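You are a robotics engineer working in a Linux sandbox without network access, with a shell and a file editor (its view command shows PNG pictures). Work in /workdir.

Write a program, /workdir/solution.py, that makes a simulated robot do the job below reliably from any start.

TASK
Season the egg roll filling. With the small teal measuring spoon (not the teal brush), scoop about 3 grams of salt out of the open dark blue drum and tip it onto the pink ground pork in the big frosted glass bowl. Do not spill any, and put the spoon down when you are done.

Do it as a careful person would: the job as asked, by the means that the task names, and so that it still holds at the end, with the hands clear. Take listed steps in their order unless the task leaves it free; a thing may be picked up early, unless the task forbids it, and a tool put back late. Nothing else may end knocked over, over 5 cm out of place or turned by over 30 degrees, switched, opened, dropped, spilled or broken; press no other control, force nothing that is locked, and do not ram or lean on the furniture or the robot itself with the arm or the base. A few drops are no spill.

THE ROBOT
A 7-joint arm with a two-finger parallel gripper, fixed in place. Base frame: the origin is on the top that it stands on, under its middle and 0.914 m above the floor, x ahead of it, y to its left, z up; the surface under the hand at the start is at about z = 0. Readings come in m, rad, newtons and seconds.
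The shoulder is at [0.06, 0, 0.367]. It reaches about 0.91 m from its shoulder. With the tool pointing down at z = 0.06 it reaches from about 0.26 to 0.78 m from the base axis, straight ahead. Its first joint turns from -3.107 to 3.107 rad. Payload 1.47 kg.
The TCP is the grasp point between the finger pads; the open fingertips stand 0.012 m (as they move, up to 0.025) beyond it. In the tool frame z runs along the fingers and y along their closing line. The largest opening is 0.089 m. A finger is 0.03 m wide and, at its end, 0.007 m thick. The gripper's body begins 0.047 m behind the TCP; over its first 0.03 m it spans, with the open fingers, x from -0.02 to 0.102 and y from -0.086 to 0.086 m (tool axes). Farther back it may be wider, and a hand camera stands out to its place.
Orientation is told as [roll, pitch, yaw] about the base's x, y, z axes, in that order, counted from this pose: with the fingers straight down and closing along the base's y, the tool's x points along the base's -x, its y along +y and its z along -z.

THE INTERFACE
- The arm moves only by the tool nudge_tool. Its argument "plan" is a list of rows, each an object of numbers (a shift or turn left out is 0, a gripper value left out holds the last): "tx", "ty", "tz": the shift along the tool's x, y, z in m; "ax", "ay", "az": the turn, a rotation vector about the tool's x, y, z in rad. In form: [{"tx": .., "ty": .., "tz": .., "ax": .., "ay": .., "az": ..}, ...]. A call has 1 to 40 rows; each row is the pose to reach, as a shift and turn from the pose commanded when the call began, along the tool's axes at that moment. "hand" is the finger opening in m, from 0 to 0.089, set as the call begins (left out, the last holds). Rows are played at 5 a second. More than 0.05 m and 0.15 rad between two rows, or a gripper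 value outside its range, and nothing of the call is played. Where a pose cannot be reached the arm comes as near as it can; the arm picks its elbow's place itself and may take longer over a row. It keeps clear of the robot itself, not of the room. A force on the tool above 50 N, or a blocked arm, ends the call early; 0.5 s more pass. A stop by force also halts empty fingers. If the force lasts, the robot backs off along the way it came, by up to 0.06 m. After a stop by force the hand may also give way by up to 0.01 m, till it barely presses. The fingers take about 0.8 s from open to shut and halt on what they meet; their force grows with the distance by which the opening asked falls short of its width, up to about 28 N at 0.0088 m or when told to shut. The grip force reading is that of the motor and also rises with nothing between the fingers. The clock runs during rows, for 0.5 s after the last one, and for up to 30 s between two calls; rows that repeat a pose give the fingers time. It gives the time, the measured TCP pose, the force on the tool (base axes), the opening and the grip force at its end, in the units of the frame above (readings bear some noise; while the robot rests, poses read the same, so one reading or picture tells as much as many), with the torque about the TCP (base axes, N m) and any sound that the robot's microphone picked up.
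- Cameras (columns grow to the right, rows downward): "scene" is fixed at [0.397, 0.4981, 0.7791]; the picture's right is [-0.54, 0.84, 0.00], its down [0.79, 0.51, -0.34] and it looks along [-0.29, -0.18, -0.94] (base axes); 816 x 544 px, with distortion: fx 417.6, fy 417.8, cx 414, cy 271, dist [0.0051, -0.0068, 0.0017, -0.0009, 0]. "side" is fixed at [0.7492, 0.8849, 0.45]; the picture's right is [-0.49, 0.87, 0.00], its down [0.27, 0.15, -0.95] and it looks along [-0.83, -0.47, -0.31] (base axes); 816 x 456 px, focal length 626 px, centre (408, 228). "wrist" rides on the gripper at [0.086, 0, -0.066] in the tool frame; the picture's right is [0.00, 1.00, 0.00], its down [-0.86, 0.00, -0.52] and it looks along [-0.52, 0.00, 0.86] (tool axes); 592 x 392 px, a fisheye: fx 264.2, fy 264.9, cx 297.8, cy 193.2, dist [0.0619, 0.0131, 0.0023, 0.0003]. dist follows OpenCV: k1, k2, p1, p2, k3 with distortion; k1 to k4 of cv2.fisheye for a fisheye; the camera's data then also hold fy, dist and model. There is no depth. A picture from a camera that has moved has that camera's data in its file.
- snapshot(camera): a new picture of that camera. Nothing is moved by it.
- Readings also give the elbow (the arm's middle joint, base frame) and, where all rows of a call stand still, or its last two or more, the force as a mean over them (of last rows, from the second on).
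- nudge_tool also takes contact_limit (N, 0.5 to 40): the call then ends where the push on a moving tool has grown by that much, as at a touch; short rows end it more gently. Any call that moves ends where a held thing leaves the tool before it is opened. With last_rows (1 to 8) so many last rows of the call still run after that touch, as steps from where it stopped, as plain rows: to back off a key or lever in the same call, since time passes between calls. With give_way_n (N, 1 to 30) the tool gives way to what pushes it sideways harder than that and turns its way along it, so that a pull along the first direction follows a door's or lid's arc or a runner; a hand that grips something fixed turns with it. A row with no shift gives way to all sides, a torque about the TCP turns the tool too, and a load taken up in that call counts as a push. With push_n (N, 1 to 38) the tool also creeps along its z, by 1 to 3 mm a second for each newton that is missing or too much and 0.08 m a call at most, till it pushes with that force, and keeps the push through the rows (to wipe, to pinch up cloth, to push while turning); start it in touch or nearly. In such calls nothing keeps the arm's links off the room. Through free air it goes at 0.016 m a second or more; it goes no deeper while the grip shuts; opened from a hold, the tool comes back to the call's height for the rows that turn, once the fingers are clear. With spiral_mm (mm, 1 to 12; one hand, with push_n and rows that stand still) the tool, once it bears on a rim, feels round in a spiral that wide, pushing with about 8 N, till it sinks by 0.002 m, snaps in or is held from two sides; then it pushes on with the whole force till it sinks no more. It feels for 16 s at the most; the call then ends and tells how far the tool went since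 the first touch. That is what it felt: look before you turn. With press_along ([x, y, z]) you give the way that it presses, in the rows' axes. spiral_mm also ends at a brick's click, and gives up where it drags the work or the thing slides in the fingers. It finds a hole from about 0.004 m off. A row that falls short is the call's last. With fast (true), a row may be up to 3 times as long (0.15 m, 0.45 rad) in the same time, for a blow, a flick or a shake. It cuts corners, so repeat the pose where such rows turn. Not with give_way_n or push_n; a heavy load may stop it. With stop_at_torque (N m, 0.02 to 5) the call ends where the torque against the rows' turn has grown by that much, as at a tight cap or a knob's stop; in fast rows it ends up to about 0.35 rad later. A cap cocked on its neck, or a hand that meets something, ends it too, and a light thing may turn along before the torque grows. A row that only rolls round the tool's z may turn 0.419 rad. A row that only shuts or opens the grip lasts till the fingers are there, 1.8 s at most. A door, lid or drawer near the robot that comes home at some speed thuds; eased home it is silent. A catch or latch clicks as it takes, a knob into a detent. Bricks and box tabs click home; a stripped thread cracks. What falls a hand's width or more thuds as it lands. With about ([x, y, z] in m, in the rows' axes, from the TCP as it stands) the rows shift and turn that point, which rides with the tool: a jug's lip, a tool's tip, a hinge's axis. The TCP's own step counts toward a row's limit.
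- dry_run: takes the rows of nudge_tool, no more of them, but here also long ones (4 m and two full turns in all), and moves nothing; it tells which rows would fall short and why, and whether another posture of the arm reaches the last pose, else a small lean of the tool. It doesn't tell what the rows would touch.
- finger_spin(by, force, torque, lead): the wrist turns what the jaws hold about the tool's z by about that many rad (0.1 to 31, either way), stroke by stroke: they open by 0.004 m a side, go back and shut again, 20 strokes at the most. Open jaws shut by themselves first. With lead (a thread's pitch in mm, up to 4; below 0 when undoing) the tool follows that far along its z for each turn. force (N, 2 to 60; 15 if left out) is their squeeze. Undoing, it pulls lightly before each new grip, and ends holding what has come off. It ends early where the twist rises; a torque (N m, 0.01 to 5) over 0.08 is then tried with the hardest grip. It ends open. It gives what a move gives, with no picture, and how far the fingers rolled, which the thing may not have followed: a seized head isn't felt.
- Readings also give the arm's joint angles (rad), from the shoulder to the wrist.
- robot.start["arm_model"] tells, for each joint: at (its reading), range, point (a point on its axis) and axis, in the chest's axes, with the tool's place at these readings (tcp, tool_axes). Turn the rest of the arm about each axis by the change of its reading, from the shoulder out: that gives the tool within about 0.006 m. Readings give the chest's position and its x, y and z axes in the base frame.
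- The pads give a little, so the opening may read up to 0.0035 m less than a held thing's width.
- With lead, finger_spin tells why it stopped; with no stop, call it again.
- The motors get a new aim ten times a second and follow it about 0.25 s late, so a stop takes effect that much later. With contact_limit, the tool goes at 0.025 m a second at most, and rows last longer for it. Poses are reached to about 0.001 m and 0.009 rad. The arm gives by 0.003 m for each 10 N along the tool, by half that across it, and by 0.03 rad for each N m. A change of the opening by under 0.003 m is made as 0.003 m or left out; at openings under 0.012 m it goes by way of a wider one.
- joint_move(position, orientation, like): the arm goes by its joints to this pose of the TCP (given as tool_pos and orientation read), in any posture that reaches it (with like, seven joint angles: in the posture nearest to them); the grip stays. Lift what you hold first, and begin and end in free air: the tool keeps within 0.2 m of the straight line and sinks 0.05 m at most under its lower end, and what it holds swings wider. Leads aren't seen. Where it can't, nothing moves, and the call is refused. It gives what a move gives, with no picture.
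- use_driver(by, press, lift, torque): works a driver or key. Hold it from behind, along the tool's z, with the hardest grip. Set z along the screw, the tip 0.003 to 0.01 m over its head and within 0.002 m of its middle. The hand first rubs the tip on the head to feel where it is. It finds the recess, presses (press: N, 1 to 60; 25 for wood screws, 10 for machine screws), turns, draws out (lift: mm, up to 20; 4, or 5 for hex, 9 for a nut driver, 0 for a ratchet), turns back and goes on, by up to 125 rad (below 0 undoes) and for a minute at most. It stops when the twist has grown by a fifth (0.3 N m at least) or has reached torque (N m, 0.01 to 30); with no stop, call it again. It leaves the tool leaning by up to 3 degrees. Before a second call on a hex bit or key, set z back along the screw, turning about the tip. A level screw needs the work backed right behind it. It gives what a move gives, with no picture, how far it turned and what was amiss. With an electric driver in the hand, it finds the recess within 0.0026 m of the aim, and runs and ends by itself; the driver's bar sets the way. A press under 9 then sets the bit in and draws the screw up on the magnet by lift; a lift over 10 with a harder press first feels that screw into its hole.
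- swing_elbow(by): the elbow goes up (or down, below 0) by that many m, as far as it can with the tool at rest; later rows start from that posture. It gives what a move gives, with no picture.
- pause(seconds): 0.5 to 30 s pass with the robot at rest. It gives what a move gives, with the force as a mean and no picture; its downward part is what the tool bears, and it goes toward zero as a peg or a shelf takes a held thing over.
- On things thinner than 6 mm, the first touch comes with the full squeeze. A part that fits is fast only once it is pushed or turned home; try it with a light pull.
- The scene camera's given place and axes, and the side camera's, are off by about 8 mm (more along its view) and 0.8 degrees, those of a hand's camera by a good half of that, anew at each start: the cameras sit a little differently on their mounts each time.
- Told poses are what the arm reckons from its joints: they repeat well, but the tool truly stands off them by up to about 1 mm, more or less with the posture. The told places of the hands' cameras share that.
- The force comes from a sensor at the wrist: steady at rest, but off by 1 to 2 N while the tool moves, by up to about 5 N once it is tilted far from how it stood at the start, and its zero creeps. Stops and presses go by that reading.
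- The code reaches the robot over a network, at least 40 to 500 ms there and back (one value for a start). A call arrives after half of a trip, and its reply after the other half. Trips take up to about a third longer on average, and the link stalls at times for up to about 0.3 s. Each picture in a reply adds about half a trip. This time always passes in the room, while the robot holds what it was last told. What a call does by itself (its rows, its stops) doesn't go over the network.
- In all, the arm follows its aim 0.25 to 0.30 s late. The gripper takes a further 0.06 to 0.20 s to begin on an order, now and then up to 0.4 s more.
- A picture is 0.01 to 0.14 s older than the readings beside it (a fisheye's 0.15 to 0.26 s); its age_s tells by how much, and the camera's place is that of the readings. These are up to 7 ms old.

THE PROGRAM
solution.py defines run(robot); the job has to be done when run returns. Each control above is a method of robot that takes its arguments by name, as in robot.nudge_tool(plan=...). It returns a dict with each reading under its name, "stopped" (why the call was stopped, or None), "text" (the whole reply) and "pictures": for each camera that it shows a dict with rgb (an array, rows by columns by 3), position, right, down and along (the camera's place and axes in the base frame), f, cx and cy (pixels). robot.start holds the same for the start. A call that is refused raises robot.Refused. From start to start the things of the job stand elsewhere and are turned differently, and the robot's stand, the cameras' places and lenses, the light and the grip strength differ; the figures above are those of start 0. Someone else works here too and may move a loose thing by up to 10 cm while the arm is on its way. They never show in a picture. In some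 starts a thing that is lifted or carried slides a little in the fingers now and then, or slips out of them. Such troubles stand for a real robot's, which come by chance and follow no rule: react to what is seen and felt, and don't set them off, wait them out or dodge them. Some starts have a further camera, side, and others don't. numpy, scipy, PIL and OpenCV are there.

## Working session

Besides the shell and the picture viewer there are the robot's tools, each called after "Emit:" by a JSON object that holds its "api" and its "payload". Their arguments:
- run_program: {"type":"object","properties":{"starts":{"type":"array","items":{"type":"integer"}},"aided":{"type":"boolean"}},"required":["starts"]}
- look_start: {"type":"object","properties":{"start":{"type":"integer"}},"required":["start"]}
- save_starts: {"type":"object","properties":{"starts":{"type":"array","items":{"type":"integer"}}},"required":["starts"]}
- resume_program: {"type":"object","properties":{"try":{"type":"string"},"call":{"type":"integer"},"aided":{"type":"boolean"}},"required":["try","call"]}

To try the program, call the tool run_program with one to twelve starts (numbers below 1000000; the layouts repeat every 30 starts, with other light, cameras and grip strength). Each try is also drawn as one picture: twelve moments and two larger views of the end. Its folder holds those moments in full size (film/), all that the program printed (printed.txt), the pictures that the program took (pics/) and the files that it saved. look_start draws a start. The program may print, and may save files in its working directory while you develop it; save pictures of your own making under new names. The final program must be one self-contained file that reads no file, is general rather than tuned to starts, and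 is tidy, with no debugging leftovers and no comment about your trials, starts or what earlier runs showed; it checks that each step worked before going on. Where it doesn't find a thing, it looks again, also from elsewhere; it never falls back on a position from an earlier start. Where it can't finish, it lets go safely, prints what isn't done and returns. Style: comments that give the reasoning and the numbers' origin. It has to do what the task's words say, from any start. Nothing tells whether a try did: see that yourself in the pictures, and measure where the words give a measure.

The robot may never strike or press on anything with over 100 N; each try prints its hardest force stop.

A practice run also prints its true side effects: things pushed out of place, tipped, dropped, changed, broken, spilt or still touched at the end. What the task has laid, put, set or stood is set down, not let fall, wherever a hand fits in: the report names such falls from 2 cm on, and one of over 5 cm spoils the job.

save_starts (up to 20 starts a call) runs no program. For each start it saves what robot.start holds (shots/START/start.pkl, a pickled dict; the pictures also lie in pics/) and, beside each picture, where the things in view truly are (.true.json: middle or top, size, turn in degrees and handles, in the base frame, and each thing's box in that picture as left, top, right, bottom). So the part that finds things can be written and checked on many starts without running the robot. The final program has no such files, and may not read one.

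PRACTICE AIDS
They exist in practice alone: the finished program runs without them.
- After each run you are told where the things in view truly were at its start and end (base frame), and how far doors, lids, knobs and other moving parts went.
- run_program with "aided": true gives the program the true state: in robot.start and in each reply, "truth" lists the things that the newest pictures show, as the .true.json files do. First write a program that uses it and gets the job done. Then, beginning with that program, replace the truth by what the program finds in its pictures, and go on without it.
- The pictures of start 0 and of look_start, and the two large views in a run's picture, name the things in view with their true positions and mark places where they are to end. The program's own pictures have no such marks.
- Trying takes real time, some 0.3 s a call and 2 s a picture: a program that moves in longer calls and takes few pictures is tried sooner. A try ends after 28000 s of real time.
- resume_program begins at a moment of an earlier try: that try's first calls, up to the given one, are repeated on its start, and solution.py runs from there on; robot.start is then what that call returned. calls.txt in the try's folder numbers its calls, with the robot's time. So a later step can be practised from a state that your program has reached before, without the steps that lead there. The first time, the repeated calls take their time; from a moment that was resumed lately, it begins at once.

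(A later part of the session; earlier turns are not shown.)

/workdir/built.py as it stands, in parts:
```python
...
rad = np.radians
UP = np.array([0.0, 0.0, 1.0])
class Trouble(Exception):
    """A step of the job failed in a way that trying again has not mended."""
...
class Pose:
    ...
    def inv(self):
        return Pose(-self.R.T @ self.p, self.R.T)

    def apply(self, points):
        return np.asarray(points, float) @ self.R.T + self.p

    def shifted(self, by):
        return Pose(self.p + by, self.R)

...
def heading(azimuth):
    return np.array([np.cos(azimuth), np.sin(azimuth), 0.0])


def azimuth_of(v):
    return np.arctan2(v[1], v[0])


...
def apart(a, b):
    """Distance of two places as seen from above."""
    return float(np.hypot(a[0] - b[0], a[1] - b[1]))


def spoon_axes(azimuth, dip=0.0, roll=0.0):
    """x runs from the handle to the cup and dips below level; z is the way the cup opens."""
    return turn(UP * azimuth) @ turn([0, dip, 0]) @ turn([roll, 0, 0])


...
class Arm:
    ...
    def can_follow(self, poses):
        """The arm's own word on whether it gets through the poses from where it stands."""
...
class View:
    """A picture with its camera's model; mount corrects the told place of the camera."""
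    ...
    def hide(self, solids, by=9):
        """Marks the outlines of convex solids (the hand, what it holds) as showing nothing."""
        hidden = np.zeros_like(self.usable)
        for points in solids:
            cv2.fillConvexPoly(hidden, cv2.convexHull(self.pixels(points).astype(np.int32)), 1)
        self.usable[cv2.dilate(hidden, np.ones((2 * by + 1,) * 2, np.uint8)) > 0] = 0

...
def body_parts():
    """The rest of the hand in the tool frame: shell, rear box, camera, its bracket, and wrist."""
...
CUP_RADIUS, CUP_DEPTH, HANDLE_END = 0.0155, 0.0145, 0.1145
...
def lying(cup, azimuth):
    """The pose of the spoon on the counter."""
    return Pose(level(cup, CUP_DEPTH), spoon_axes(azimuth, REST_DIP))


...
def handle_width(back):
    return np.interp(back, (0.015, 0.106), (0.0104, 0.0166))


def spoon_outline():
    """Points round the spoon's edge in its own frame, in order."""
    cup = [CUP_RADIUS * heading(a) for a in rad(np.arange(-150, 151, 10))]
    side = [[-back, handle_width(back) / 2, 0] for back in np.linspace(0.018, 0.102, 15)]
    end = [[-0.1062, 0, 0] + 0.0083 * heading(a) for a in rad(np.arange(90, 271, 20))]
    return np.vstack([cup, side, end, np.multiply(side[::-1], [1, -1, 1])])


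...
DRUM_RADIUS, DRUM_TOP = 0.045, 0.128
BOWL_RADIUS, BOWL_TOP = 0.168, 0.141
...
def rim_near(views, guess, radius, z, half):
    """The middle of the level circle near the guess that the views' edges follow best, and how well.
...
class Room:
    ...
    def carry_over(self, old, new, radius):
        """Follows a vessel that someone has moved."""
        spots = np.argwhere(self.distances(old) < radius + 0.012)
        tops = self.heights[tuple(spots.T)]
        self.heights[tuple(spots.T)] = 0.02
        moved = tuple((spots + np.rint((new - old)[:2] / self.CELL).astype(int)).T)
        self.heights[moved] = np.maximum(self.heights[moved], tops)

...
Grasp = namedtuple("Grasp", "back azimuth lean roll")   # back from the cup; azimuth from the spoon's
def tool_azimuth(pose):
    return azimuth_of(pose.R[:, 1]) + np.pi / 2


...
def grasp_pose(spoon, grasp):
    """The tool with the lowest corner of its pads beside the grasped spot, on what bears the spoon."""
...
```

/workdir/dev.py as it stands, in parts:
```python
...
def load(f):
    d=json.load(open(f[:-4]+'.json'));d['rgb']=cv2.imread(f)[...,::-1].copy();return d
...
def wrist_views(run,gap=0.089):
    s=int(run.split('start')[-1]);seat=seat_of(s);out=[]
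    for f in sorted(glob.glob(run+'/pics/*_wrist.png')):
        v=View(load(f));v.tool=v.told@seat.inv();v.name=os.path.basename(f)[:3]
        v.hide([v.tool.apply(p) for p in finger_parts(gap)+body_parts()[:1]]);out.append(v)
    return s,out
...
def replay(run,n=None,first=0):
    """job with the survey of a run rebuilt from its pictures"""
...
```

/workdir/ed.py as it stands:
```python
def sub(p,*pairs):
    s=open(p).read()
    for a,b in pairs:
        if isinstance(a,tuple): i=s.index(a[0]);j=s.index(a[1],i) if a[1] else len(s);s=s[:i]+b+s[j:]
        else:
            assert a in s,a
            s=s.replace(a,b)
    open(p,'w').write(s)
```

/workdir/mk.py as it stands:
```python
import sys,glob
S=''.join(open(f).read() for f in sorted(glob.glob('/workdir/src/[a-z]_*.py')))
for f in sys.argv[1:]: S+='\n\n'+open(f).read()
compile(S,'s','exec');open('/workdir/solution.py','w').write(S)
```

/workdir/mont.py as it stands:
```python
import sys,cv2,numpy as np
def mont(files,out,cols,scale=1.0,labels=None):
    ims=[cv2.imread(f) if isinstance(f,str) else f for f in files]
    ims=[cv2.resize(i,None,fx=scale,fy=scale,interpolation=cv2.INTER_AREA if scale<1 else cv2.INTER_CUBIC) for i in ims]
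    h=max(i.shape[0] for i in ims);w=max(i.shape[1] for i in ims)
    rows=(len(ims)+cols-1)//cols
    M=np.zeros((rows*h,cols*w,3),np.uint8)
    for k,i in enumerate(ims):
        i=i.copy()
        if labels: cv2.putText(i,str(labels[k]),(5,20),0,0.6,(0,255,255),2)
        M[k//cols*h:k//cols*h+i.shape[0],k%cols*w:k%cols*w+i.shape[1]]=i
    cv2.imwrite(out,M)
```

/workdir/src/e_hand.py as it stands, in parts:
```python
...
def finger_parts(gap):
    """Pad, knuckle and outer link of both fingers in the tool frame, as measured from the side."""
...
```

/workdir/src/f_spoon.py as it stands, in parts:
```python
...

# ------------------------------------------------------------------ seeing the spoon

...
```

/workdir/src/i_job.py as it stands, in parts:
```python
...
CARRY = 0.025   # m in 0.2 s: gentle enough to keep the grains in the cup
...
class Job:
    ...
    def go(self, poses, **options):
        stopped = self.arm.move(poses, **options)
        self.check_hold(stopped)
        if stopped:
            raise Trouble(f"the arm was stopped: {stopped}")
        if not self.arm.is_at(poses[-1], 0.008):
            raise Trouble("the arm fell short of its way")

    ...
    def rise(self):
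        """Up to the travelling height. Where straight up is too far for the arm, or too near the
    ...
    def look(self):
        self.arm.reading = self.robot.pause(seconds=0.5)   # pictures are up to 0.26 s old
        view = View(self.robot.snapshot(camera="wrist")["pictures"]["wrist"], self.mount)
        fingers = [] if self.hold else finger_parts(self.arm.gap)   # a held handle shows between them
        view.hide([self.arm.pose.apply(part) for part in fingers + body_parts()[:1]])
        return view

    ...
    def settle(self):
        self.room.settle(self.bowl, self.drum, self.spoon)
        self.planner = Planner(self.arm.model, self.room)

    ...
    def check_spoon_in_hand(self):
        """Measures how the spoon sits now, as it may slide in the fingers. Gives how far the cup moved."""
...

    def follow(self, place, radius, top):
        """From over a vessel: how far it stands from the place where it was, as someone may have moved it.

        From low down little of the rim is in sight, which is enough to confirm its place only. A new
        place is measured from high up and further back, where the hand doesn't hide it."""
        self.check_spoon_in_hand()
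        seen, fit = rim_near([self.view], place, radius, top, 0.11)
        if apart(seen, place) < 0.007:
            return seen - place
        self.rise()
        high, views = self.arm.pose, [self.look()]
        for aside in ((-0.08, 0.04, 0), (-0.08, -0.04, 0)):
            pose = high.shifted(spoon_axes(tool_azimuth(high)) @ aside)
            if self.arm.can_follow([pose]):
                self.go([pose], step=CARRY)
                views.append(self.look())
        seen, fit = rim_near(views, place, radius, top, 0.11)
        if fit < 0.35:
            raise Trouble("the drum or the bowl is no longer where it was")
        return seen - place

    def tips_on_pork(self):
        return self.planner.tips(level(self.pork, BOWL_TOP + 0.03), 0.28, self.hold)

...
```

Emit:
{"api": "run_program", "payload": {"starts": [129,114]}}

```text
start 129: the program ran to its end; ended at 496 s after 229 calls; force stops 0; side effects: none; picture: runs/043_start129/film.png
truly, at the start (base frame, m): teal measuring spoon middle [0.072, 0.42, 0.003], turned -136.0 degrees; salt drum middle [0.26, 0.46, 0.064], turned 0.0 degrees; frosted glass bowl middle [0.02, 0.676, 0.078], turned 0.0 degrees; egg roll middle [0.327, 0.27, 0.018], turned 93.0 degrees; egg roll middle [0.372, 0.27, 0.018], turned 96.0 degrees; egg roll middle [0.282, 0.27, 0.018], turned 90.0 degrees; steel tray middle [0.33, 0.27, 0.009], turned 0.0 degrees; egg roll middle [0.237, 0.27, 0.018], turned 87.0 degrees; egg middle [0.502, 0.527, 0.025], turned -11.0 degrees; egg middle [0.561, 0.529, 0.025], turned -43.0 degrees; white plate middle [0.535, 0.568, 0.012], turned 0.0 degrees; egg roll wrapper middle [0.043, 0.255, 0.004], its own corners [[-0.04, 0.158, 0.004], [0.137, 0.17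, 0.004], [0.126, 0.348, 0.004], [-0.052, 0.336, 0.004]], 100% lying open; egg roll wrapper middle [0.041, 0.26, 0.005], its own corners [[-0.057, 0.177, 0.003], [0.12, 0.161, 0.005], [0.136, 0.339, 0.005], [-0.041, 0.355, 0.004]], 100% lying open; egg roll wrapper middle [0.044, 0.259, 0.002], its own corners [[-0.043, 0.165, 0.002], [0.135, 0.171, 0.001], [0.13, 0.349, 0.002], [-0.048, 0.343, 0.002]], 100% lying open; egg roll wrapper middle [0.041, 0.257, 0.001], its own corners [[-0.051, 0.168, 0.001], [0.128, 0.164, 0.001], [0.132, 0.343, 0.001], [-0.047, 0.346, 0.001]], 100% lying open
truly, at the end (base frame, m): teal measuring spoon middle [0.115, 0.48, 0.003], turned -130.0 degrees; salt drum middle [0.26, 0.46, 0.064], turned 0.0 degrees; frosted glass bowl middle [0.02, 0.676, 0.078], turned 0.0 degrees; teal pastry brush middle [-0.112, 0.391, 0.062], turned 109.0 degrees; brush cup middle [-0.105, 0.375, 0.038], turned 0.0 degrees; egg roll wrapper middle [0.041, 0.26, 0.005], its own corners [[-0.057, 0.177, 0.003], [0.12, 0.161, 0.005], [0.136, 0.339, 0.005], [-0.041, 0.355, 0.004]], 100% lying open
69 surve ; INJ 1 [0.351 0.448 0.   ] [0.003 0.753 0.   ] [0.08  0.405 0.015]
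96 begin ; 96 begin ; 107 begin 0.36 sw [0.09,0.43]; 108 slide ; 114 find_ [0.107, 0.455]; 130 begin -0.07 sw [0.08,0.0,0.66,0.0]; 146 touch -5; 152 pick True; 161 begin 0.38 tr [6.02,0.96]; 174 follo 90; 183 begin 0.38 tr [0.0,0.96]; stroke 0.0040 0.97; stroke 0.0050 1.00; stroke 0.0062 1.57; stroke 0.0069 2.33; stroke 0.0071 2.60; stroke 0.0076 2.89; 256 begin ; Mishap: found no way to tip the salt out.
261 begin 0.33 tr ; 276 turn_ True; 281 begin 0.19 tr [0.19,0.53]; 295 put_d ; 362 surve ; 388 begin 0.40 sw [0.09,0.0,0.79,0.0]; 410 pick True; 419 begin 0.27 tr [0.0,0.96]; stroke 0.0078 2.11; stroke 0.0080 3.16; 451 begin 0.28 tr ; bowl [0.074 0.627 0.181] 3.16; 468 turn_ True; 473 begin 0.13 tr [0.15,0.52]; 487 put_d ; 493 find_ [0.149, 0.518]; About 3.2 g of salt are on the pork, and the spoon is put down.

start 114: the program ran to its end; ended at 407 s after 187 calls; force stops 0; side effects: none; picture: runs/043_start114/film.png
truly, at the start (base frame, m): teal measuring spoon middle [0.263, 0.307, 0.003], turned -51.0 degrees; salt drum middle [0.474, 0.177, 0.064], turned -45.0 degrees; frosted glass bowl middle [0.457, 0.499, 0.078], turned -45.0 degrees; cornstarch lid middle [-0.034, 0.383, 0.148], turned -45.0 degrees; teal pastry brush middle [0.162, 0.391, 0.062], turned 64.0 degrees; brush cup middle [0.155, 0.375, 0.038], turned -45.0 degrees; cornstarch canister middle [-0.034, 0.383, 0.076], turned -45.0 degrees; oyster sauce cap middle [-0.16, 0.513, 0.29], turned 67.0 degrees; big fluted bowl middle [0.116, 0.607, 0.054], turned -45.0 degrees; carrot piece middle [0.281, 0.563, 0.02], turned 55.0 degrees; carrot piece middle [0.31, 0.573, 0.023], turned -25.0 degrees; oyster sauce bottle middle [-0.16, 0.513, 0.147], turned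 67.0 degrees; egg roll wrapper middle [0.177, 0.19, 0.005], its own corners [[0.049, 0.201, 0.003], [0.163, 0.065, 0.005], [0.301, 0.179, 0.005], [0.186, 0.315, 0.004]], 100% lying open; egg roll wrapper middle [0.174, 0.19, 0.003], its own corners [[0.046, 0.197, 0.002], [0.165, 0.064, 0.002], [0.298, 0.183, 0.003], [0.179, 0.316, 0.002]], 100% lying open; egg roll wrapper middle [0.175, 0.185, 0.004], its own corners [[0.048, 0.176, 0.004], [0.182, 0.059, 0.004], [0.3, 0.193, 0.004], [0.165, 0.31, 0.004]], 100% lying open; egg roll wrapper middle [0.179, 0.187, 0.002], its own corners [[0.051, 0.182, 0.002], [0.181, 0.061, 0.001], [0.303, 0.191, 0.002], [0.173, 0.312, 0.002]], 100% lying open
truly, at the end (base frame, m): teal measuring spoon middle [0.482, 0.283, 0.003], turned -10.0 degrees; salt drum middle [0.474, 0.177, 0.064], turned -45.0 degrees; frosted glass bowl middle [0.457, 0.499, 0.078], turned -45.0 degrees
70 surve ; INJ 1 [0.527 0.107 0.   ] [0.488 0.571 0.   ] [0.201 0.297 0.015]
94 begin ; 102 begin 0.23 sw [0.05,0.0,0.0,0.0]; 112 pick False; 121 find_ [0.23, 0.345]; 128 begin 0.09 sw [0.09,0.0,0.79,0.0]; 144 touch -2; 150 pick True; 160 begin 0.33 tr [2.09,0.96]; 169 follow!; Mishap: the drum or the bowl is no longer where it was.
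177 begin -0.22 tr [0.68,0.3]; 186 touch -2; 191 put_d ; 256 surve ; 282 begin 0.41 sw [0.09,0.0,0.79,0.0]; 303 pick True; 312 begin 0.38 tr [2.09,0.96]; stroke 0.0040 2.33; stroke 0.0042 2.51; stroke 0.0047 2.85; 357 begin 0.32 tr ; bowl [0.463 0.431 0.178] 3.03; 375 turn_ True; 383 begin -0.00 tr [0.43,0.29]; 397 put_d ; 402 find_ [0.431, 0.293]; [405 nudge_tool z0.334 None arm can: row 8 (row 8: the arm is stretched; short by 0.026 m and 0.0 rad)
joint] About 2.9 g of salt are on the pork, and the spoon is put down.
```

```bash
cd /workdir && cat > t1.py <<'E'
from dev import *
run='runs/043_start114'
s,V=wrist_views(run,0.015)
m=replay(run,4).mount
for k,v in enumerate(V[:26]): print(k,v.tool.p.round(3))
E
python t1.py; grep -n "" runs/043_start114/calls.txt | sed -n 55,85p
```

```text
0 [0.136 0.417 0.296]
1 [0.123 0.396 0.382]
2 [0.058 0.372 0.382]
3 [0.112 0.328 0.382]
4 [0.454 0.161 0.382]
5 [0.392 0.134 0.383]
6 [0.446 0.092 0.381]
7 [0.09  0.538 0.382]
8 [0.05  0.482 0.381]
9 [0.121 0.477 0.383]
10 [0.454 0.428 0.382]
11 [0.386 0.442 0.382]
12 [0.407 0.377 0.382]
13 [0.232 0.26  0.156]
14 [0.232 0.26  0.051]
15 [0.232 0.261 0.155]
16 [0.288 0.273 0.161]
17 [0.29  0.273 0.056]
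18 [0.29  0.274 0.161]
19 [0.572 0.025 0.187]
20 [0.572 0.025 0.41 ]
21 [ 0.578 -0.064  0.41 ]
22 [0.657 0.297 0.382]
23 [0.599 0.335 0.382]
24 [0.594 0.265 0.382]
25 [0.513 0.43  0.382]
55:55 118.7 s snapshot
56:56 120.7 s nudge_tool
57:57 123.7 s nudge_tool
58:58 125.5 s joint_move
59:59 125.8 s dry_run
60:60 128.1 s nudge_tool
61:61 129.3 s pause
62:62 129.6 s snapshot
63:63 132.0 s nudge_tool
64:64 137.0 s nudge_tool
65:65 138.3 s pause
66:66 138.5 s snapshot
67:67 139.7 s nudge_tool
68:68 143.7 s nudge_tool
69:69 144.9 s nudge_tool
70:70 147.1 s nudge_tool
71:71 149.9 s nudge_tool
72:72 151.2 s pause
73:73 151.6 s snapshot
74:74 154.5 s dry_run
75:75 160.1 s nudge_tool
76:76 161.3 s pause
77:77 161.6 s snapshot
78:78 164.6 s nudge_tool
79:79 165.8 s pause
80:80 166.1 s snapshot
81:81 166.5 s dry_run
82:82 168.1 s nudge_tool
83:83 169.4 s pause
84:84 169.7 s snapshot
85:85 170.1 s dry_run
```

```bash
cd /workdir && cat > t1.py <<'E'
from dev import *
run='runs/043_start114'
s,V=wrist_views(run,0.015)
m=replay(run,4).mount
W=[]
for k in (19,20,21):
    v=View(load(f'{run}/pics/{V[k].name}_wrist.png'),m);v.hide([V[k].tool.apply(body_parts()[0])]);W.append(v)
print(rim_near(W[1:],[.527,.107],DRUM_RADIUS,DRUM_TOP,.11))
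for v in W: print(rim_near([v],[.527,.107],DRUM_RADIUS,DRUM_TOP,.11))
mont([v.rgb[...,::-1] for v in W],'v/a.png',3,1,['a','b','c'])
E
python t1.py
```

```text
(array([0.463, 0.133, 0.   ]), np.float64(0.3078192687098352))
(array([0.472, 0.177, 0.   ]), np.float64(0.5421920681050036))
(array([0.457, 0.211, 0.   ]), np.float64(0.32292539214261873))
(array([0.463, 0.132, 0.   ]), np.float64(0.5457352350788123))
```

View /workdir/v/a.png

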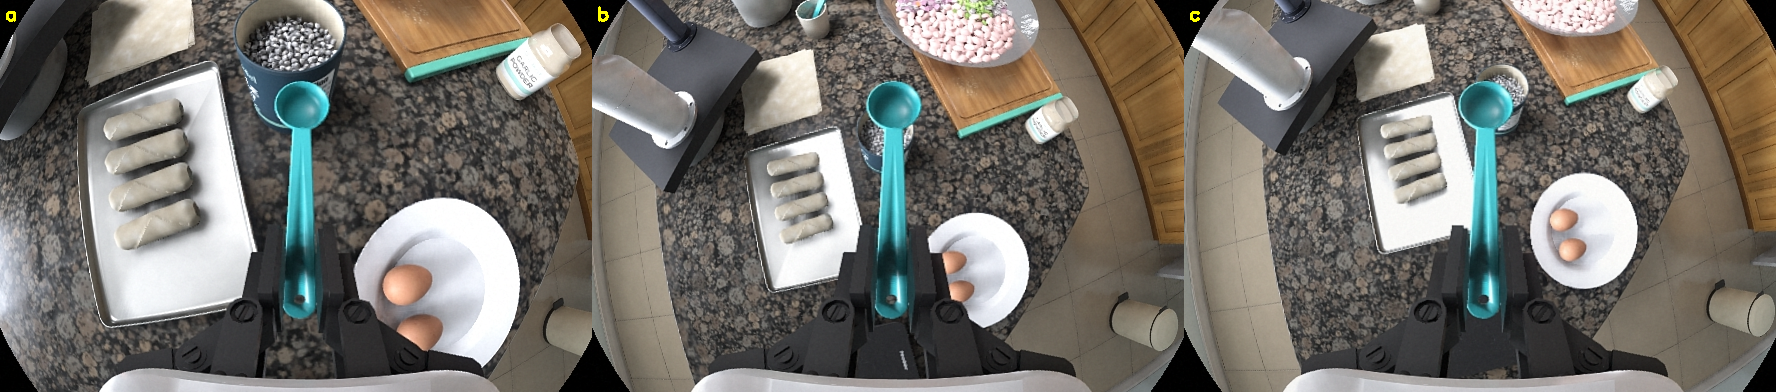

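```bash
cd /workdir && python - <<'E'
from ed import sub
sub('src/i_job.py',
(('    def follow(self','    def tips_on_pork('),'''    def look_past_spoon(self):
        """A picture with the fingers and the held spoon masked, as its cup would pass for a rim."""
        view = self.look()
        solids = finger_parts(self.arm.gap) + np.split(self.hold.apply(OUTLINE), [len(CUP_OUTLINE)])
        view.hide([self.arm.pose.apply(solid) for solid in solids], 5)
        return view

    def follow(self, place, radius, top):
        """From over a vessel: how far it stands from the place where it was, as someone may have moved it.

        From low down little of the rim is in sight, which is enough to confirm its place only. A new
        place is measured with more pictures from high up, where the hand hides less."""
        self.check_spoon_in_hand()
        seen, fit = rim_near([self.view], place, radius, top, 0.11)
        if apart(seen, place) < 0.007:
            return seen - place
        views = [self.look_past_spoon()]
        self.rise()
        high = self.arm.pose
        for aside in ((0, 0.07, 0), (-0.08, 0, 0), (0, -0.07, 0), (0, 0, 0)):
            pose = high.shifted(spoon_axes(tool_azimuth(high)) @ aside)
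            if self.arm.can_follow([pose]):
                self.go([pose], step=CARRY)
                views.append(self.look_past_spoon())
        seen, fit = rim_near(views, place, radius, top, 0.11)
        print("rim", round(fit, 2), len(views), end="; ")
        if fit < 0.4:
            raise Trouble("the drum or the bowl is no longer where it was")
        return seen - place

'''))
sub('src/e_hand.py',
(('def spoon_outline():',None),'''def handle_outline():
    side = [[-back, handle_width(back) / 2, 0] for back in np.linspace(0.018, 0.102, 15)]
    end = [[-0.1062, 0, 0] + 0.0083 * heading(a) for a in rad(np.arange(90, 271, 20))]
    return np.vstack([side, end, np.multiply(side[::-1], [1, -1, 1])])


# Points round the spoon's edge in its own frame, in order; and fewer of them, with the cup's underside.
CUP_OUTLINE = np.array([CUP_RADIUS * heading(a) for a in rad(np.arange(-150, 151, 10))])
OUTLINE = np.vstack([CUP_OUTLINE, handle_outline()])
SPOON_BODY = np.vstack([OUTLINE[::2], CUP_OUTLINE[::3] * 0.7 - UP * 0.009, [-UP * CUP_DEPTH]])
'''))
E
cat > x.py <<'E'
_sv=Job.survey
def sv(s):
    _sv(s)
    if hasattr(s,'inj'): return
    s.inj=1;r=s.room;k=int(abs(s.robot.start['tool_pos'][0])*1e4)%2
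    d=0.09*heading(azimuth_of(s.drum-s.bowl)+(0.6 if k else -1.2));r.carry_over(s.drum,s.drum+d,DRUM_RADIUS);s.drum=s.drum+d
    d=0.08*heading(azimuth_of(s.bowl)+(2.3 if k else -1.9));r.carry_over(s.bowl,s.bowl+d,BOWL_RADIUS);s.bowl=s.bowl+d;s.pork=s.pork+d
    print('INJ',k,s.drum.round(3),s.bowl.round(3),s.spoon.p.round(3));s.settle()
Job.survey=sv
E
python mk.py tr.py x.py
```

```text
Traceback (most recent call last):
  File "<stdin>", line 34, in <module>
  File "/workdir/ed.py", line 4, in sub
    if isinstance(a,tuple): i=s.index(a[0]);j=s.index(a[1],i) if a[1] else len(s);s=s[:i]+b+s[j:]
                              ~~~~~~~^^^^^^
ValueError: substring not found
```

Emit:
{"api": "run_program", "payload": {"starts": [114,121]}}

```text
start 114: the program crashed; ended at 150 s after 66 calls; force stops 0; side effects: measuring spoon is still touched; picture: runs/044_start114/film.png
truly, at the start (base frame, m): teal measuring spoon middle [0.263, 0.307, 0.003], turned -51.0 degrees; salt drum middle [0.474, 0.177, 0.064], turned -45.0 degrees; frosted glass bowl middle [0.457, 0.499, 0.078], turned -45.0 degrees; cornstarch lid middle [-0.034, 0.383, 0.148], turned -45.0 degrees; teal pastry brush middle [0.162, 0.391, 0.062], turned 64.0 degrees; brush cup middle [0.155, 0.375, 0.038], turned -45.0 degrees; cornstarch canister middle [-0.034, 0.383, 0.076], turned -45.0 degrees; oyster sauce cap middle [-0.16, 0.513, 0.29], turned 67.0 degrees; big fluted bowl middle [0.116, 0.607, 0.054], turned -45.0 degrees; carrot piece middle [0.281, 0.563, 0.02], turned 55.0 degrees; carrot piece middle [0.31, 0.573, 0.023], turned -25.0 degrees; oyster sauce bottle middle [-0.16, 0.513, 0.147], turned 67.0 degrees; egg roll wrapper middle [0.177, 0.19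, 0.005], its own corners [[0.049, 0.201, 0.003], [0.163, 0.065, 0.005], [0.301, 0.179, 0.005], [0.186, 0.315, 0.004]], 100% lying open; egg roll wrapper middle [0.174, 0.19, 0.003], its own corners [[0.046, 0.197, 0.002], [0.165, 0.064, 0.002], [0.298, 0.183, 0.003], [0.179, 0.316, 0.002]], 100% lying open; egg roll wrapper middle [0.175, 0.185, 0.004], its own corners [[0.048, 0.176, 0.004], [0.182, 0.059, 0.004], [0.3, 0.193, 0.004], [0.165, 0.31, 0.004]], 100% lying open; egg roll wrapper middle [0.179, 0.187, 0.002], its own corners [[0.051, 0.182, 0.002], [0.181, 0.061, 0.001], [0.303, 0.191, 0.002], [0.173, 0.312, 0.002]], 100% lying open
truly, at the end (base frame, m): teal measuring spoon middle [0.564, 0.071, 0.157], turned -45.0 degrees; salt drum middle [0.474, 0.177, 0.064], turned -45.0 degrees; frosted glass bowl middle [0.457, 0.499, 0.078], turned -45.0 degrees; egg middle [0.692, 0.054, 0.025], turned -56.0 degrees; egg middle [0.735, 0.013, 0.025], turned -88.0 degrees; white plate middle [0.745, 0.059, 0.012], turned -45.0 degrees; egg roll middle [0.419, -0.036, 0.018], turned 51.0 degrees; egg roll middle [0.387, -0.005, 0.018], turned 48.0 degrees; steel tray middle [0.389, -0.007, 0.009], turned -45.0 degrees; egg roll middle [0.355, 0.027, 0.018], turned 45.0 degrees; egg roll middle [0.323, 0.059, 0.018], turned 42.0 degrees; kitchen scale middle [0.651, -0.226, 0.009], turned -45.0 degrees; garlic powder jar middle [0.742, 0.41, 0.056], turned -30.0 degrees
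65 surve ; INJ 1 [0.527 0.107 0.   ] [0.373 0.499 0.   ] [0.231 0.347 0.015]
96 begin 0.09 sw [0.09,0.0,0.79,0.0]; 117 pick True; 147 begin 0.16 sw [2.36,0.96]; Traceback (most recent call last):
  File "<frozen runpy>", line 203, in _run_module_as_main
  File "<frozen runpy>", line 88, in _run_code
  File "solution.py", line 1684, in run
    def run(robot): _run(Spy(robot))
                    ~~~~^^^^^^^^^^^^
  File "solution.py", line 1645, in run
    if job.season():
       ~~~~~~~~~~^^
  File "solution.py", line 1627, in season
    self.work()
    ~~~~~~~~~^^
  File "solution.py", line 1595, in work
    self.measure_out()
    ~~~~~~~~~~~~~~~~^^
  File "solution.py", line 1557, in measure_out
    stroke = self.go_to_drum()
  File "solution.py", line 1504, in go_to_drum
    shift = self.follow(self.drum, DRUM_RADIUS, DRUM_TOP)
  File "solution.py", line 1656, in g
    try: r=f(self,*a,**k)
           ~^^^^^^^^^^^^^
  File "solution.py", line 1465, in follow
    views = [self.look_past_spoon()]
             ~~~~~~~~~~~~~~~~~~~~^^
  File "solution.py", line 1452, in look_past_spoon
    solids = finger_parts(self.arm.gap) + np.split(self.hold.apply(OUTLINE), [len(CUP_OUTLINE)])
                                                                                  ^^^^^^^^^^^
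NameError: name 'CUP_OUTLINE' is not defined

start 121: the program crashed; ended at 176 s after 88 calls; force stops 0; side effects: measuring spoon is still touched; picture: runs/044_start121/film.png
truly, at the start (base frame, m): teal measuring spoon middle [-0.002, 0.443, 0.003], turned -112.0 degrees; salt drum middle [0.26, 0.46, 0.064], turned 0.0 degrees; frosted glass bowl middle [0.02, 0.676, 0.078], turned 0.0 degrees; egg roll middle [0.237, 0.27, 0.018], turned 87.0 degrees; egg roll middle [0.282, 0.27, 0.018], turned 90.0 degrees; egg roll middle [0.327, 0.27, 0.018], turned 93.0 degrees; steel tray middle [0.33, 0.27, 0.009], turned 0.0 degrees; egg roll middle [0.372, 0.27, 0.018], turned 96.0 degrees; egg roll wrapper middle [0.041, 0.26, 0.005], its own corners [[-0.057, 0.177, 0.003], [0.12, 0.161, 0.005], [0.136, 0.339, 0.005], [-0.041, 0.355, 0.004]], 100% lying open; egg roll wrapper middle [0.044, 0.259, 0.002], its own corners [[-0.043, 0.165, 0.002], [0.135, 0.171, 0.001], [0.13, 0.349, 0.002], [-0.048, 0.343, 0.002]], 100% lying open; egg roll wrapper middle [0.043, 0.255, 0.004], its own corners [[-0.04, 0.158, 0.004], [0.137, 0.17, 0.004], [0.126, 0.348, 0.004], [-0.052, 0.336, 0.004]], 100% lying open; egg roll wrapper middle [0.038, 0.258, 0.003], its own corners [[-0.056, 0.172, 0.002], [0.121, 0.162, 0.002], [0.132, 0.34, 0.003], [-0.046, 0.35, 0.002]], 100% lying open; egg roll wrapper middle [0.041, 0.257, 0.001], its own corners [[-0.051, 0.168, 0.001], [0.128, 0.164, 0.001], [0.132, 0.343, 0.001], [-0.047, 0.346, 0.001]], 100% lying open; egg middle [0.502, 0.527, 0.025], turned -11.0 degrees; teal pastry brush middle [-0.112, 0.391, 0.062], turned 109.0 degrees; brush cup middle [-0.105, 0.375, 0.038], turned 0.0 degrees
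truly, at the end (base frame, m): teal measuring spoon middle [0.306, 0.474, 0.157], turned 150.0 degrees; salt drum middle [0.26, 0.46, 0.064], turned 0.0 degrees; frosted glass bowl middle [0.02, 0.676, 0.078], turned 0.0 degrees; egg roll middle [0.282, 0.27, 0.018], turned 90.0 degrees; egg roll middle [0.237, 0.27, 0.018], turned 87.0 degrees; egg middle [0.502, 0.527, 0.025], turned -11.0 degrees; egg roll middle [0.327, 0.27, 0.018], turned 93.0 degrees; steel tray middle [0.33, 0.27, 0.009], turned 0.0 degrees; egg roll middle [0.372, 0.27, 0.018], turned 96.0 degrees; white plate middle [0.535, 0.568, 0.012], turned 0.0 degrees; egg middle [0.561, 0.529, 0.025], turned -43.0 degrees; garlic powder jar middle [0.285, 0.815, 0.056], turned 15.0 degrees; egg roll wrapper middle [0.044, 0.259, 0.002], its own corners [[-0.043, 0.165, 0.002], [0.135, 0.171, 0.001], [0.13, 0.349, 0.002], [-0.048, 0.343, 0.002]], 100% lying open; egg roll wrapper middle [0.041, 0.26, 0.005], its own corners [[-0.057, 0.177, 0.003], [0.12, 0.161, 0.005], [0.136, 0.339, 0.005], [-0.041, 0.355, 0.004]], 100% lying open; egg roll wrapper middle [0.043, 0.255, 0.004], its own corners [[-0.04, 0.158, 0.004], [0.137, 0.17, 0.004], [0.126, 0.348, 0.004], [-0.052, 0.336, 0.004]], 100% lying open; egg roll wrapper middle [0.041, 0.257, 0.001], its own corners [[-0.051, 0.168, 0.001], [0.128, 0.164, 0.001], [0.132, 0.343, 0.001], [-0.047, 0.346, 0.001]], 100% lying open
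60 surve ; INJ 1 [0.35  0.449 0.   ] [-0.04   0.626  0.   ] [0.017 0.49  0.015]
82 begin ; 90 begin 0.04 sw [0.05,3.14,-0.61,0.0]; 109 pick True; 115 begin 0.50 tr [0.16,0.44]; 129 put_d ; 134 find_ [0.163, 0.44]; 144 begin 0.22 sw [0.09,0.0,0.79,0.0]; 164 pick True; 173 begin 0.34 tr [5.76,0.96]; Traceback (most recent call last):
  File "<frozen runpy>", line 203, in _run_module_as_main
  File "<frozen runpy>", line 88, in _run_code
  File "solution.py", line 1684, in run
    def run(robot): _run(Spy(robot))
                    ~~~~^^^^^^^^^^^^
  File "solution.py", line 1645, in run
    if job.season():
       ~~~~~~~~~~^^
  File "solution.py", line 1627, in season
    self.work()
    ~~~~~~~~~^^
  File "solution.py", line 1595, in work
    self.measure_out()
    ~~~~~~~~~~~~~~~~^^
  File "solution.py", line 1557, in measure_out
    stroke = self.go_to_drum()
  File "solution.py", line 1504, in go_to_drum
    shift = self.follow(self.drum, DRUM_RADIUS, DRUM_TOP)
  File "solution.py", line 1656, in g
    try: r=f(self,*a,**k)
           ~^^^^^^^^^^^^^
  File "solution.py", line 1465, in follow
    views = [self.look_past_spoon()]
             ~~~~~~~~~~~~~~~~~~~~^^
  File "solution.py", line 1452, in look_past_spoon
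    solids = finger_parts(self.arm.gap) + np.split(self.hold.apply(OUTLINE), [len(CUP_OUTLINE)])
                                                                                  ^^^^^^^^^^^
NameError: name 'CUP_OUTLINE' is not defined
```

```bash
cd /workdir && grep -n "def spoon_outline" src/*.py; python - <<'E'
from ed import sub
sub('src/f_spoon.py',
(('def spoon_outline():','# ------------------------------------------------------------------ seeing'),'''def handle_outline():
    side = [[-back, handle_width(back) / 2, 0] for back in np.linspace(0.018, 0.102, 15)]
    end = [[-0.1062, 0, 0] + 0.0083 * heading(a) for a in rad(np.arange(90, 271, 20))]
    return np.vstack([side, end, np.multiply(side[::-1], [1, -1, 1])])


# Points round the spoon's edge in its own frame, in order; and fewer of them, with the cup's underside.
CUP_OUTLINE = np.array([CUP_RADIUS * heading(a) for a in rad(np.arange(-150, 151, 10))])
OUTLINE = np.vstack([CUP_OUTLINE, handle_outline()])
SPOON_BODY = np.vstack([OUTLINE[::2], CUP_OUTLINE[::3] * 0.7 - UP * 0.009, [-UP * CUP_DEPTH]])


'''))
E
python -m pyflakes --version; python -m pylint --version; python -m flake8 --version
cat > chk.py <<'E'
"""undefined and unused names, long lines"""
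import ast,builtins,sys,re
src=open('solution.py').read();tree=ast.parse(src)
defined=set(dir(builtins))
for n in ast.walk(tree):
    if isinstance(n,(ast.FunctionDef,ast.ClassDef)): defined.add(n.name)
    elif isinstance(n,ast.Name) and isinstance(n.ctx,ast.Store): defined.add(n.id)
    elif isinstance(n,ast.arg): defined.add(n.arg)
    elif isinstance(n,ast.alias): defined.add((n.asname or n.name).split('.')[0])
    elif isinstance(n,ast.ExceptHandler) and n.name: defined.add(n.name)
print('undefined',{n.id for n in ast.walk(tree) if isinstance(n,ast.Name) and n.id not in defined})
print('once',[w for w in defined-set(dir(builtins)) if len(re.findall(r'\b'+w+r'\b',src))<2])
attrs={n.attr for n in ast.walk(tree) if isinstance(n,ast.Attribute) and isinstance(n.value,ast.Name) and n.value.id=='self'}
stored={n.attr for n in ast.walk(tree) if isinstance(n,ast.Attribute) and isinstance(n.ctx,ast.Store)}
print('self?',attrs-stored-defined)
print('long',[i+1 for i,l in enumerate(src.splitlines()) if len(l)>120])
E
python mk.py tr.py x.py && python chk.py && python -c "import solution"
```

```text
src/f_spoon.py:23:def spoon_outline():
undefined set()
once ['__getattr__', 'HANDLE_END', '__matmul__']
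self? set()
long [253, 1061, 1577, 1664, 1667, 1671, 1681, 1692, 1693]
python3.13: No module named pyflakes
python3.13: No module named pylint
python3.13: No module named flake8
```

Emit:
{"api": "run_program", "payload": {"starts": [114,121]}}

```text
start 114: the program ran to its end; ended at 281 s after 128 calls; force stops 0; side effects: none; picture: runs/045_start114/film.png
truly, at the start (base frame, m): teal measuring spoon middle [0.263, 0.307, 0.003], turned -51.0 degrees; salt drum middle [0.474, 0.177, 0.064], turned -45.0 degrees; frosted glass bowl middle [0.457, 0.499, 0.078], turned -45.0 degrees; cornstarch lid middle [-0.034, 0.383, 0.148], turned -45.0 degrees; teal pastry brush middle [0.162, 0.391, 0.062], turned 64.0 degrees; brush cup middle [0.155, 0.375, 0.038], turned -45.0 degrees; cornstarch canister middle [-0.034, 0.383, 0.076], turned -45.0 degrees; oyster sauce cap middle [-0.16, 0.513, 0.29], turned 67.0 degrees; big fluted bowl middle [0.116, 0.607, 0.054], turned -45.0 degrees; carrot piece middle [0.281, 0.563, 0.02], turned 55.0 degrees; carrot piece middle [0.31, 0.573, 0.023], turned -25.0 degrees; oyster sauce bottle middle [-0.16, 0.513, 0.147], turned 67.0 degrees; egg roll wrapper middle [0.177, 0.19, 0.005], its own corners [[0.049, 0.201, 0.003], [0.163, 0.065, 0.005], [0.301, 0.179, 0.005], [0.186, 0.315, 0.004]], 100% lying open; egg roll wrapper middle [0.174, 0.19, 0.003], its own corners [[0.046, 0.197, 0.002], [0.165, 0.064, 0.002], [0.298, 0.183, 0.003], [0.179, 0.316, 0.002]], 100% lying open; egg roll wrapper middle [0.175, 0.185, 0.004], its own corners [[0.048, 0.176, 0.004], [0.182, 0.059, 0.004], [0.3, 0.193, 0.004], [0.165, 0.31, 0.004]], 100% lying open; egg roll wrapper middle [0.179, 0.187,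 0.002], its own corners [[0.051, 0.182, 0.002], [0.181, 0.061, 0.001], [0.303, 0.191, 0.002], [0.173, 0.312, 0.002]], 100% lying open
truly, at the end (base frame, m): teal measuring spoon middle [0.552, 0.234, 0.003], turned -41.0 degrees; salt drum middle [0.474, 0.177, 0.064], turned -45.0 degrees; frosted glass bowl middle [0.457, 0.499, 0.078], turned -45.0 degrees; egg middle [0.692, 0.054, 0.025], turned -56.0 degrees; garlic powder jar middle [0.742, 0.41, 0.056], turned -30.0 degrees
70 surve ; INJ 1 [0.527 0.107 0.   ] [0.374 0.499 0.   ] [0.231 0.347 0.015]
102 begin 0.09 sw [0.09,0.0,0.79,0.0]; 124 pick True; 153 begin 0.19 sw [2.36,0.96]; rim 0.65 3; 166 follo 90; 175 begin 0.27 tr [2.36,0.96]; stroke 0.0040 2.21; stroke 0.0042 2.84; 206 begin 0.30 tr ; rim 0.59 5; 228 follo 78; bowl [0.38  0.431 0.386] 0.0; 235 begin 0.32 tr ; 252 turn_ True; 258 begin -0.01 tr [0.51,0.26]; 272 put_d ; 278 find_ [0.512, 0.266]; About 2.8 g of salt are on the pork, and the spoon is put down.

start 121: the program ran to its end; ended at 440 s after 215 calls; force stops 0; side effects: none; picture: runs/045_start121/film.png
truly, at the start (base frame, m): teal measuring spoon middle [-0.002, 0.443, 0.003], turned -112.0 degrees; salt drum middle [0.26, 0.46, 0.064], turned 0.0 degrees; frosted glass bowl middle [0.02, 0.676, 0.078], turned 0.0 degrees; egg roll middle [0.237, 0.27, 0.018], turned 87.0 degrees; egg roll middle [0.282, 0.27, 0.018], turned 90.0 degrees; egg roll middle [0.327, 0.27, 0.018], turned 93.0 degrees; steel tray middle [0.33, 0.27, 0.009], turned 0.0 degrees; egg roll middle [0.372, 0.27, 0.018], turned 96.0 degrees; egg roll wrapper middle [0.041, 0.26, 0.005], its own corners [[-0.057, 0.177, 0.003], [0.12, 0.161, 0.005], [0.136, 0.339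, 0.005], [-0.041, 0.355, 0.004]], 100% lying open; egg roll wrapper middle [0.044, 0.259, 0.002], its own corners [[-0.043, 0.165, 0.002], [0.135, 0.171, 0.001], [0.13, 0.349, 0.002], [-0.048, 0.343, 0.002]], 100% lying open; egg roll wrapper middle [0.043, 0.255, 0.004], its own corners [[-0.04, 0.158, 0.004], [0.137, 0.17, 0.004], [0.126, 0.348, 0.004], [-0.052, 0.336, 0.004]], 100% lying open; egg roll wrapper middle [0.038, 0.258, 0.003], its own corners [[-0.056, 0.172, 0.002], [0.121, 0.162, 0.002], [0.132, 0.34, 0.003], [-0.046, 0.35, 0.002]], 100% lying open; egg roll wrapper middle [0.041, 0.257, 0.001], its own corners [[-0.051, 0.168, 0.001], [0.128, 0.164, 0.001], [0.132, 0.343, 0.001], [-0.047, 0.346, 0.001]], 100% lying open; egg middle [0.502, 0.527, 0.025], turned -11.0 degrees; teal pastry brush middle [-0.112, 0.391, 0.062], turned 109.0 degrees; brush cup middle [-0.105, 0.375, 0.038], turned 0.0 degrees
truly, at the end (base frame, m): teal measuring spoon middle [0.108, 0.499, 0.003], turned -140.0 degrees; salt drum middle [0.26, 0.46, 0.064], turned 0.0 degrees; frosted glass bowl middle [0.02, 0.676, 0.078], turned 0.0 degrees; teal pastry brush middle [-0.112, 0.391, 0.062], turned 109.0 degrees; brush cup middle [-0.105, 0.375, 0.038], turned 0.0 degrees; cornstarch lid middle [-0.245, 0.247, 0.148], turned 0.0 degrees; egg roll wrapper middle [0.041, 0.26, 0.005], its own corners [[-0.057, 0.177, 0.003], [0.12, 0.161, 0.005], [0.136, 0.339, 0.005], [-0.041, 0.355, 0.004]], 100% lying open; egg roll wrapper middle [0.038, 0.258, 0.003], its own corners [[-0.056, 0.172, 0.002], [0.121, 0.162, 0.002], [0.132, 0.34, 0.003], [-0.046, 0.35, 0.002]], 100% lying open; egg roll wrapper middle [0.043, 0.255, 0.004], its own corners [[-0.04, 0.158, 0.004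], [0.137, 0.17, 0.004], [0.126, 0.348, 0.004], [-0.052, 0.336, 0.004]], 100% lying open; egg roll wrapper middle [0.044, 0.259, 0.002], its own corners [[-0.043, 0.165, 0.002], [0.135, 0.171, 0.001], [0.13, 0.349, 0.002], [-0.048, 0.343, 0.002]], 100% lying open; egg roll wrapper middle [0.041, 0.257, 0.001], its own corners [[-0.051, 0.168, 0.001], [0.128, 0.164, 0.001], [0.132, 0.343, 0.001], [-0.047, 0.346, 0.001]], 100% lying open
61 surve ; INJ 1 [0.35  0.449 0.   ] [-0.04   0.626  0.   ] [0.017 0.49  0.015]
88 begin ; 95 begin -0.00 sw [0.05,3.14,-0.61,0.0]; 115 pick True; 122 begin 0.49 tr [0.16,0.44]; 135 put_d ; 140 find_ [0.163, 0.441]; 150 begin 0.22 sw [0.09,0.0,0.79,0.0]; 170 pick True; 178 begin 0.35 tr [5.76,0.96]; rim 0.36 5; 196 follow!; Mishap: the drum or the bowl is no longer where it was.
202 begin 0.09 tr [0.37,0.63]; [206 nudge_tool z0.084 stopped in row 3: the force on the tool changed by ] 211 begin 0.18 tr [0.45,0.73]; 225 put_d ; 287 surve ; 313 begin 0.43 sw [0.09,0.0,0.79,0.0]; 334 pick True; 343 begin 0.36 tr [0.0,0.96]; stroke 0.0040 1.39; stroke 0.0047 2.22; stroke 0.0050 2.47; stroke 0.0055 2.91; 398 begin 0.33 tr ; bowl [0.072 0.631 0.18 ] 2.72; 414 turn_ True; 418 begin -0.23 tr [0.15,0.53]; 432 put_d ; 437 find_ [0.147, 0.531]; About 2.9 g of salt are on the pork, and the spoon is put down.
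```

```bash
cd /workdir && cat > t1.py <<'E'
from dev import *
run='runs/045_start121'
s,V=wrist_views(run,0.015)
m=replay(run,4).mount
ks=[k for k,v in enumerate(V) if abs(v.tool.p[2]-.41)<.005];ks=[ks[0]-1]+ks[:4];print(ks)
sp=lying([0,0],0);hold=grasp_pose(sp,Grasp(.088,0,rad(45),0)).inv()@sp
W=[]
for k in ks:
    v=View(load(f'{run}/pics/{V[k].name}_wrist.png'),m);t=V[k].tool;v.hide([t.apply(body_parts()[0])])
    v.hide([t.apply(x) for x in finger_parts(.016)+np.split(hold.apply(OUTLINE),[31])],5);W.append(v)
g=[.35,.449]
print(rim_near(W,g,DRUM_RADIUS,DRUM_TOP,.11),rim_near(W[1:],g,DRUM_RADIUS,DRUM_TOP,.11))
for v in W: print(rim_near([v],g,DRUM_RADIUS,DRUM_TOP,.11),rim_near([v],[.26,.46],DRUM_RADIUS,DRUM_TOP,.01))
mont([(v.rgb[...,::-1]*(0.4+0.6*v.usable[...,None])).astype(np.uint8) for v in W],'v/a.png',3,1,list('abcde'))
E
python t1.py
```

```text
[19, 20, 21, 22, 23]
(array([0.262, 0.46 , 0.   ]), np.float64(0.3715689221292093)) (array([0.263, 0.46 , 0.   ]), np.float64(0.3616475023620054))
(array([0.432, 0.529, 0.   ]), np.float64(0.4573266202623451)) (array([0.261, 0.461, 0.   ]), np.float64(0.3925515518254863))
(array([0.262, 0.46 , 0.   ]), np.float64(0.3566372662154236)) (array([0.262, 0.46 , 0.   ]), np.float64(0.3566372662154236))
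(array([0.262, 0.46 , 0.   ]), np.float64(0.31895938570883353)) (array([0.262, 0.46 , 0.   ]), np.float64(0.3189593857088335))
(array([0.454, 0.529, 0.   ]), np.float64(0.2978847326565063)) (array([0.268, 0.463, 0.   ]), np.float64(0.014629824711805788))
(array([0.46 , 0.542, 0.   ]), np.float64(0.3069127984764092)) (array([0.262, 0.45 , 0.   ]), np.float64(0.1304853152271493))
```

View /workdir/v/a.png

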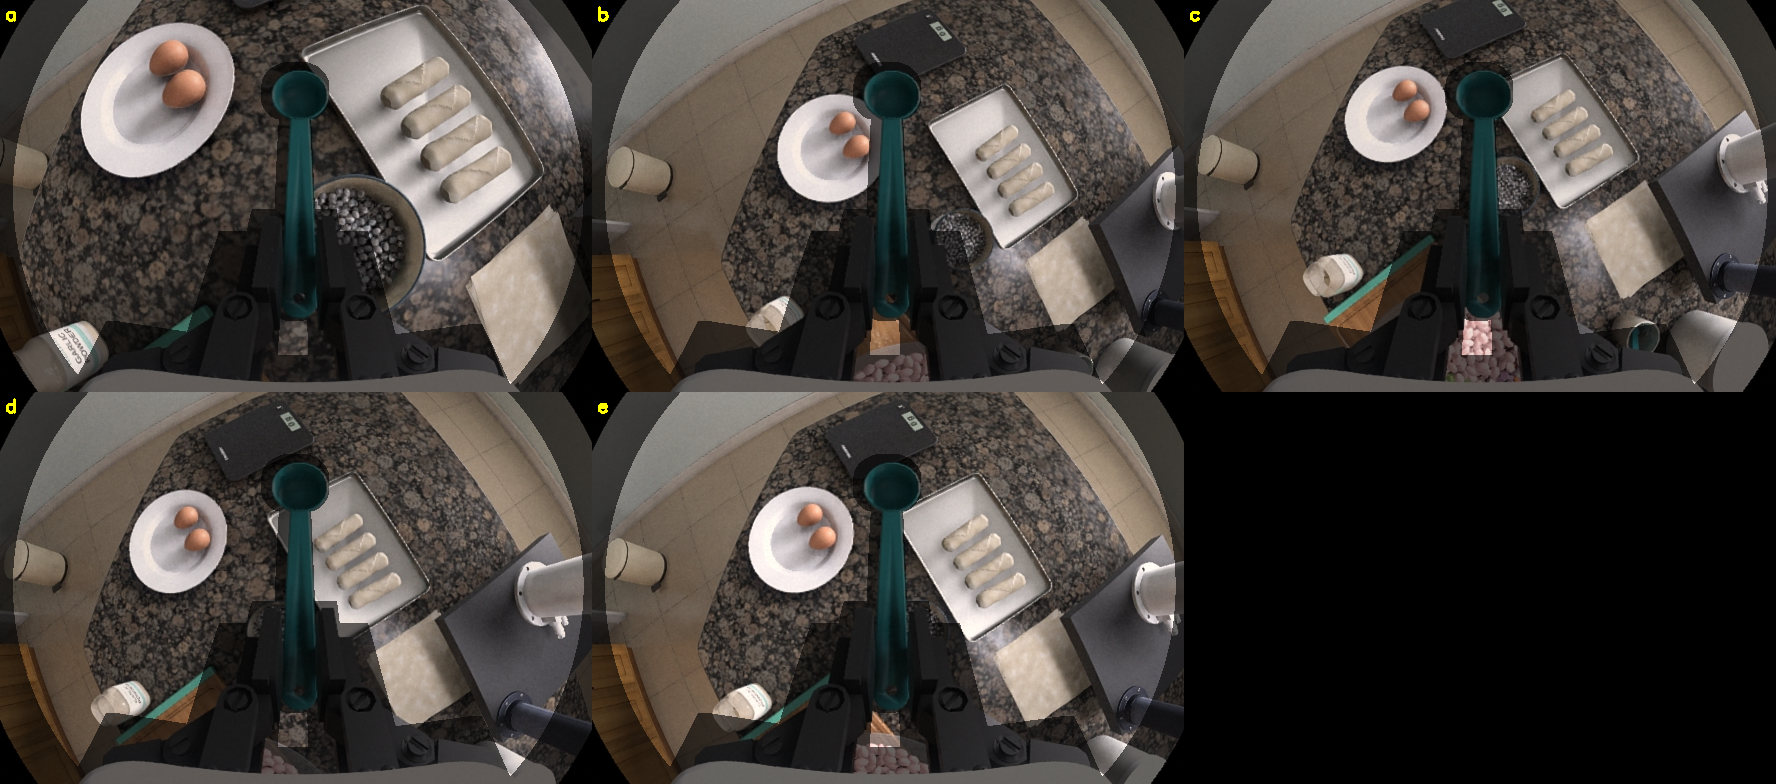

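```bash
cd /workdir && python - <<'E'
from ed import sub
sub('src/i_job.py',
('((0, 0.07, 0), (-0.08, 0, 0), (0, -0.07, 0), (0, 0, 0))','((0, 0.08, 0), (-0.13, 0.07, 0), (-0.13, -0.07, 0), (0, -0.08, 0))'),
('''        if fit < 0.4:
            raise Trouble("the drum or''','''        if fit < 0.35:
            raise Trouble("the drum or'''))
E
python mk.py tr.py x.py && python chk.py && python -c "import solution"
```

```text
undefined set()
once ['__matmul__', 'HANDLE_END', '__getattr__']
self? set()
long [253, 1061, 1577, 1664, 1667, 1671, 1681, 1692, 1693]
```

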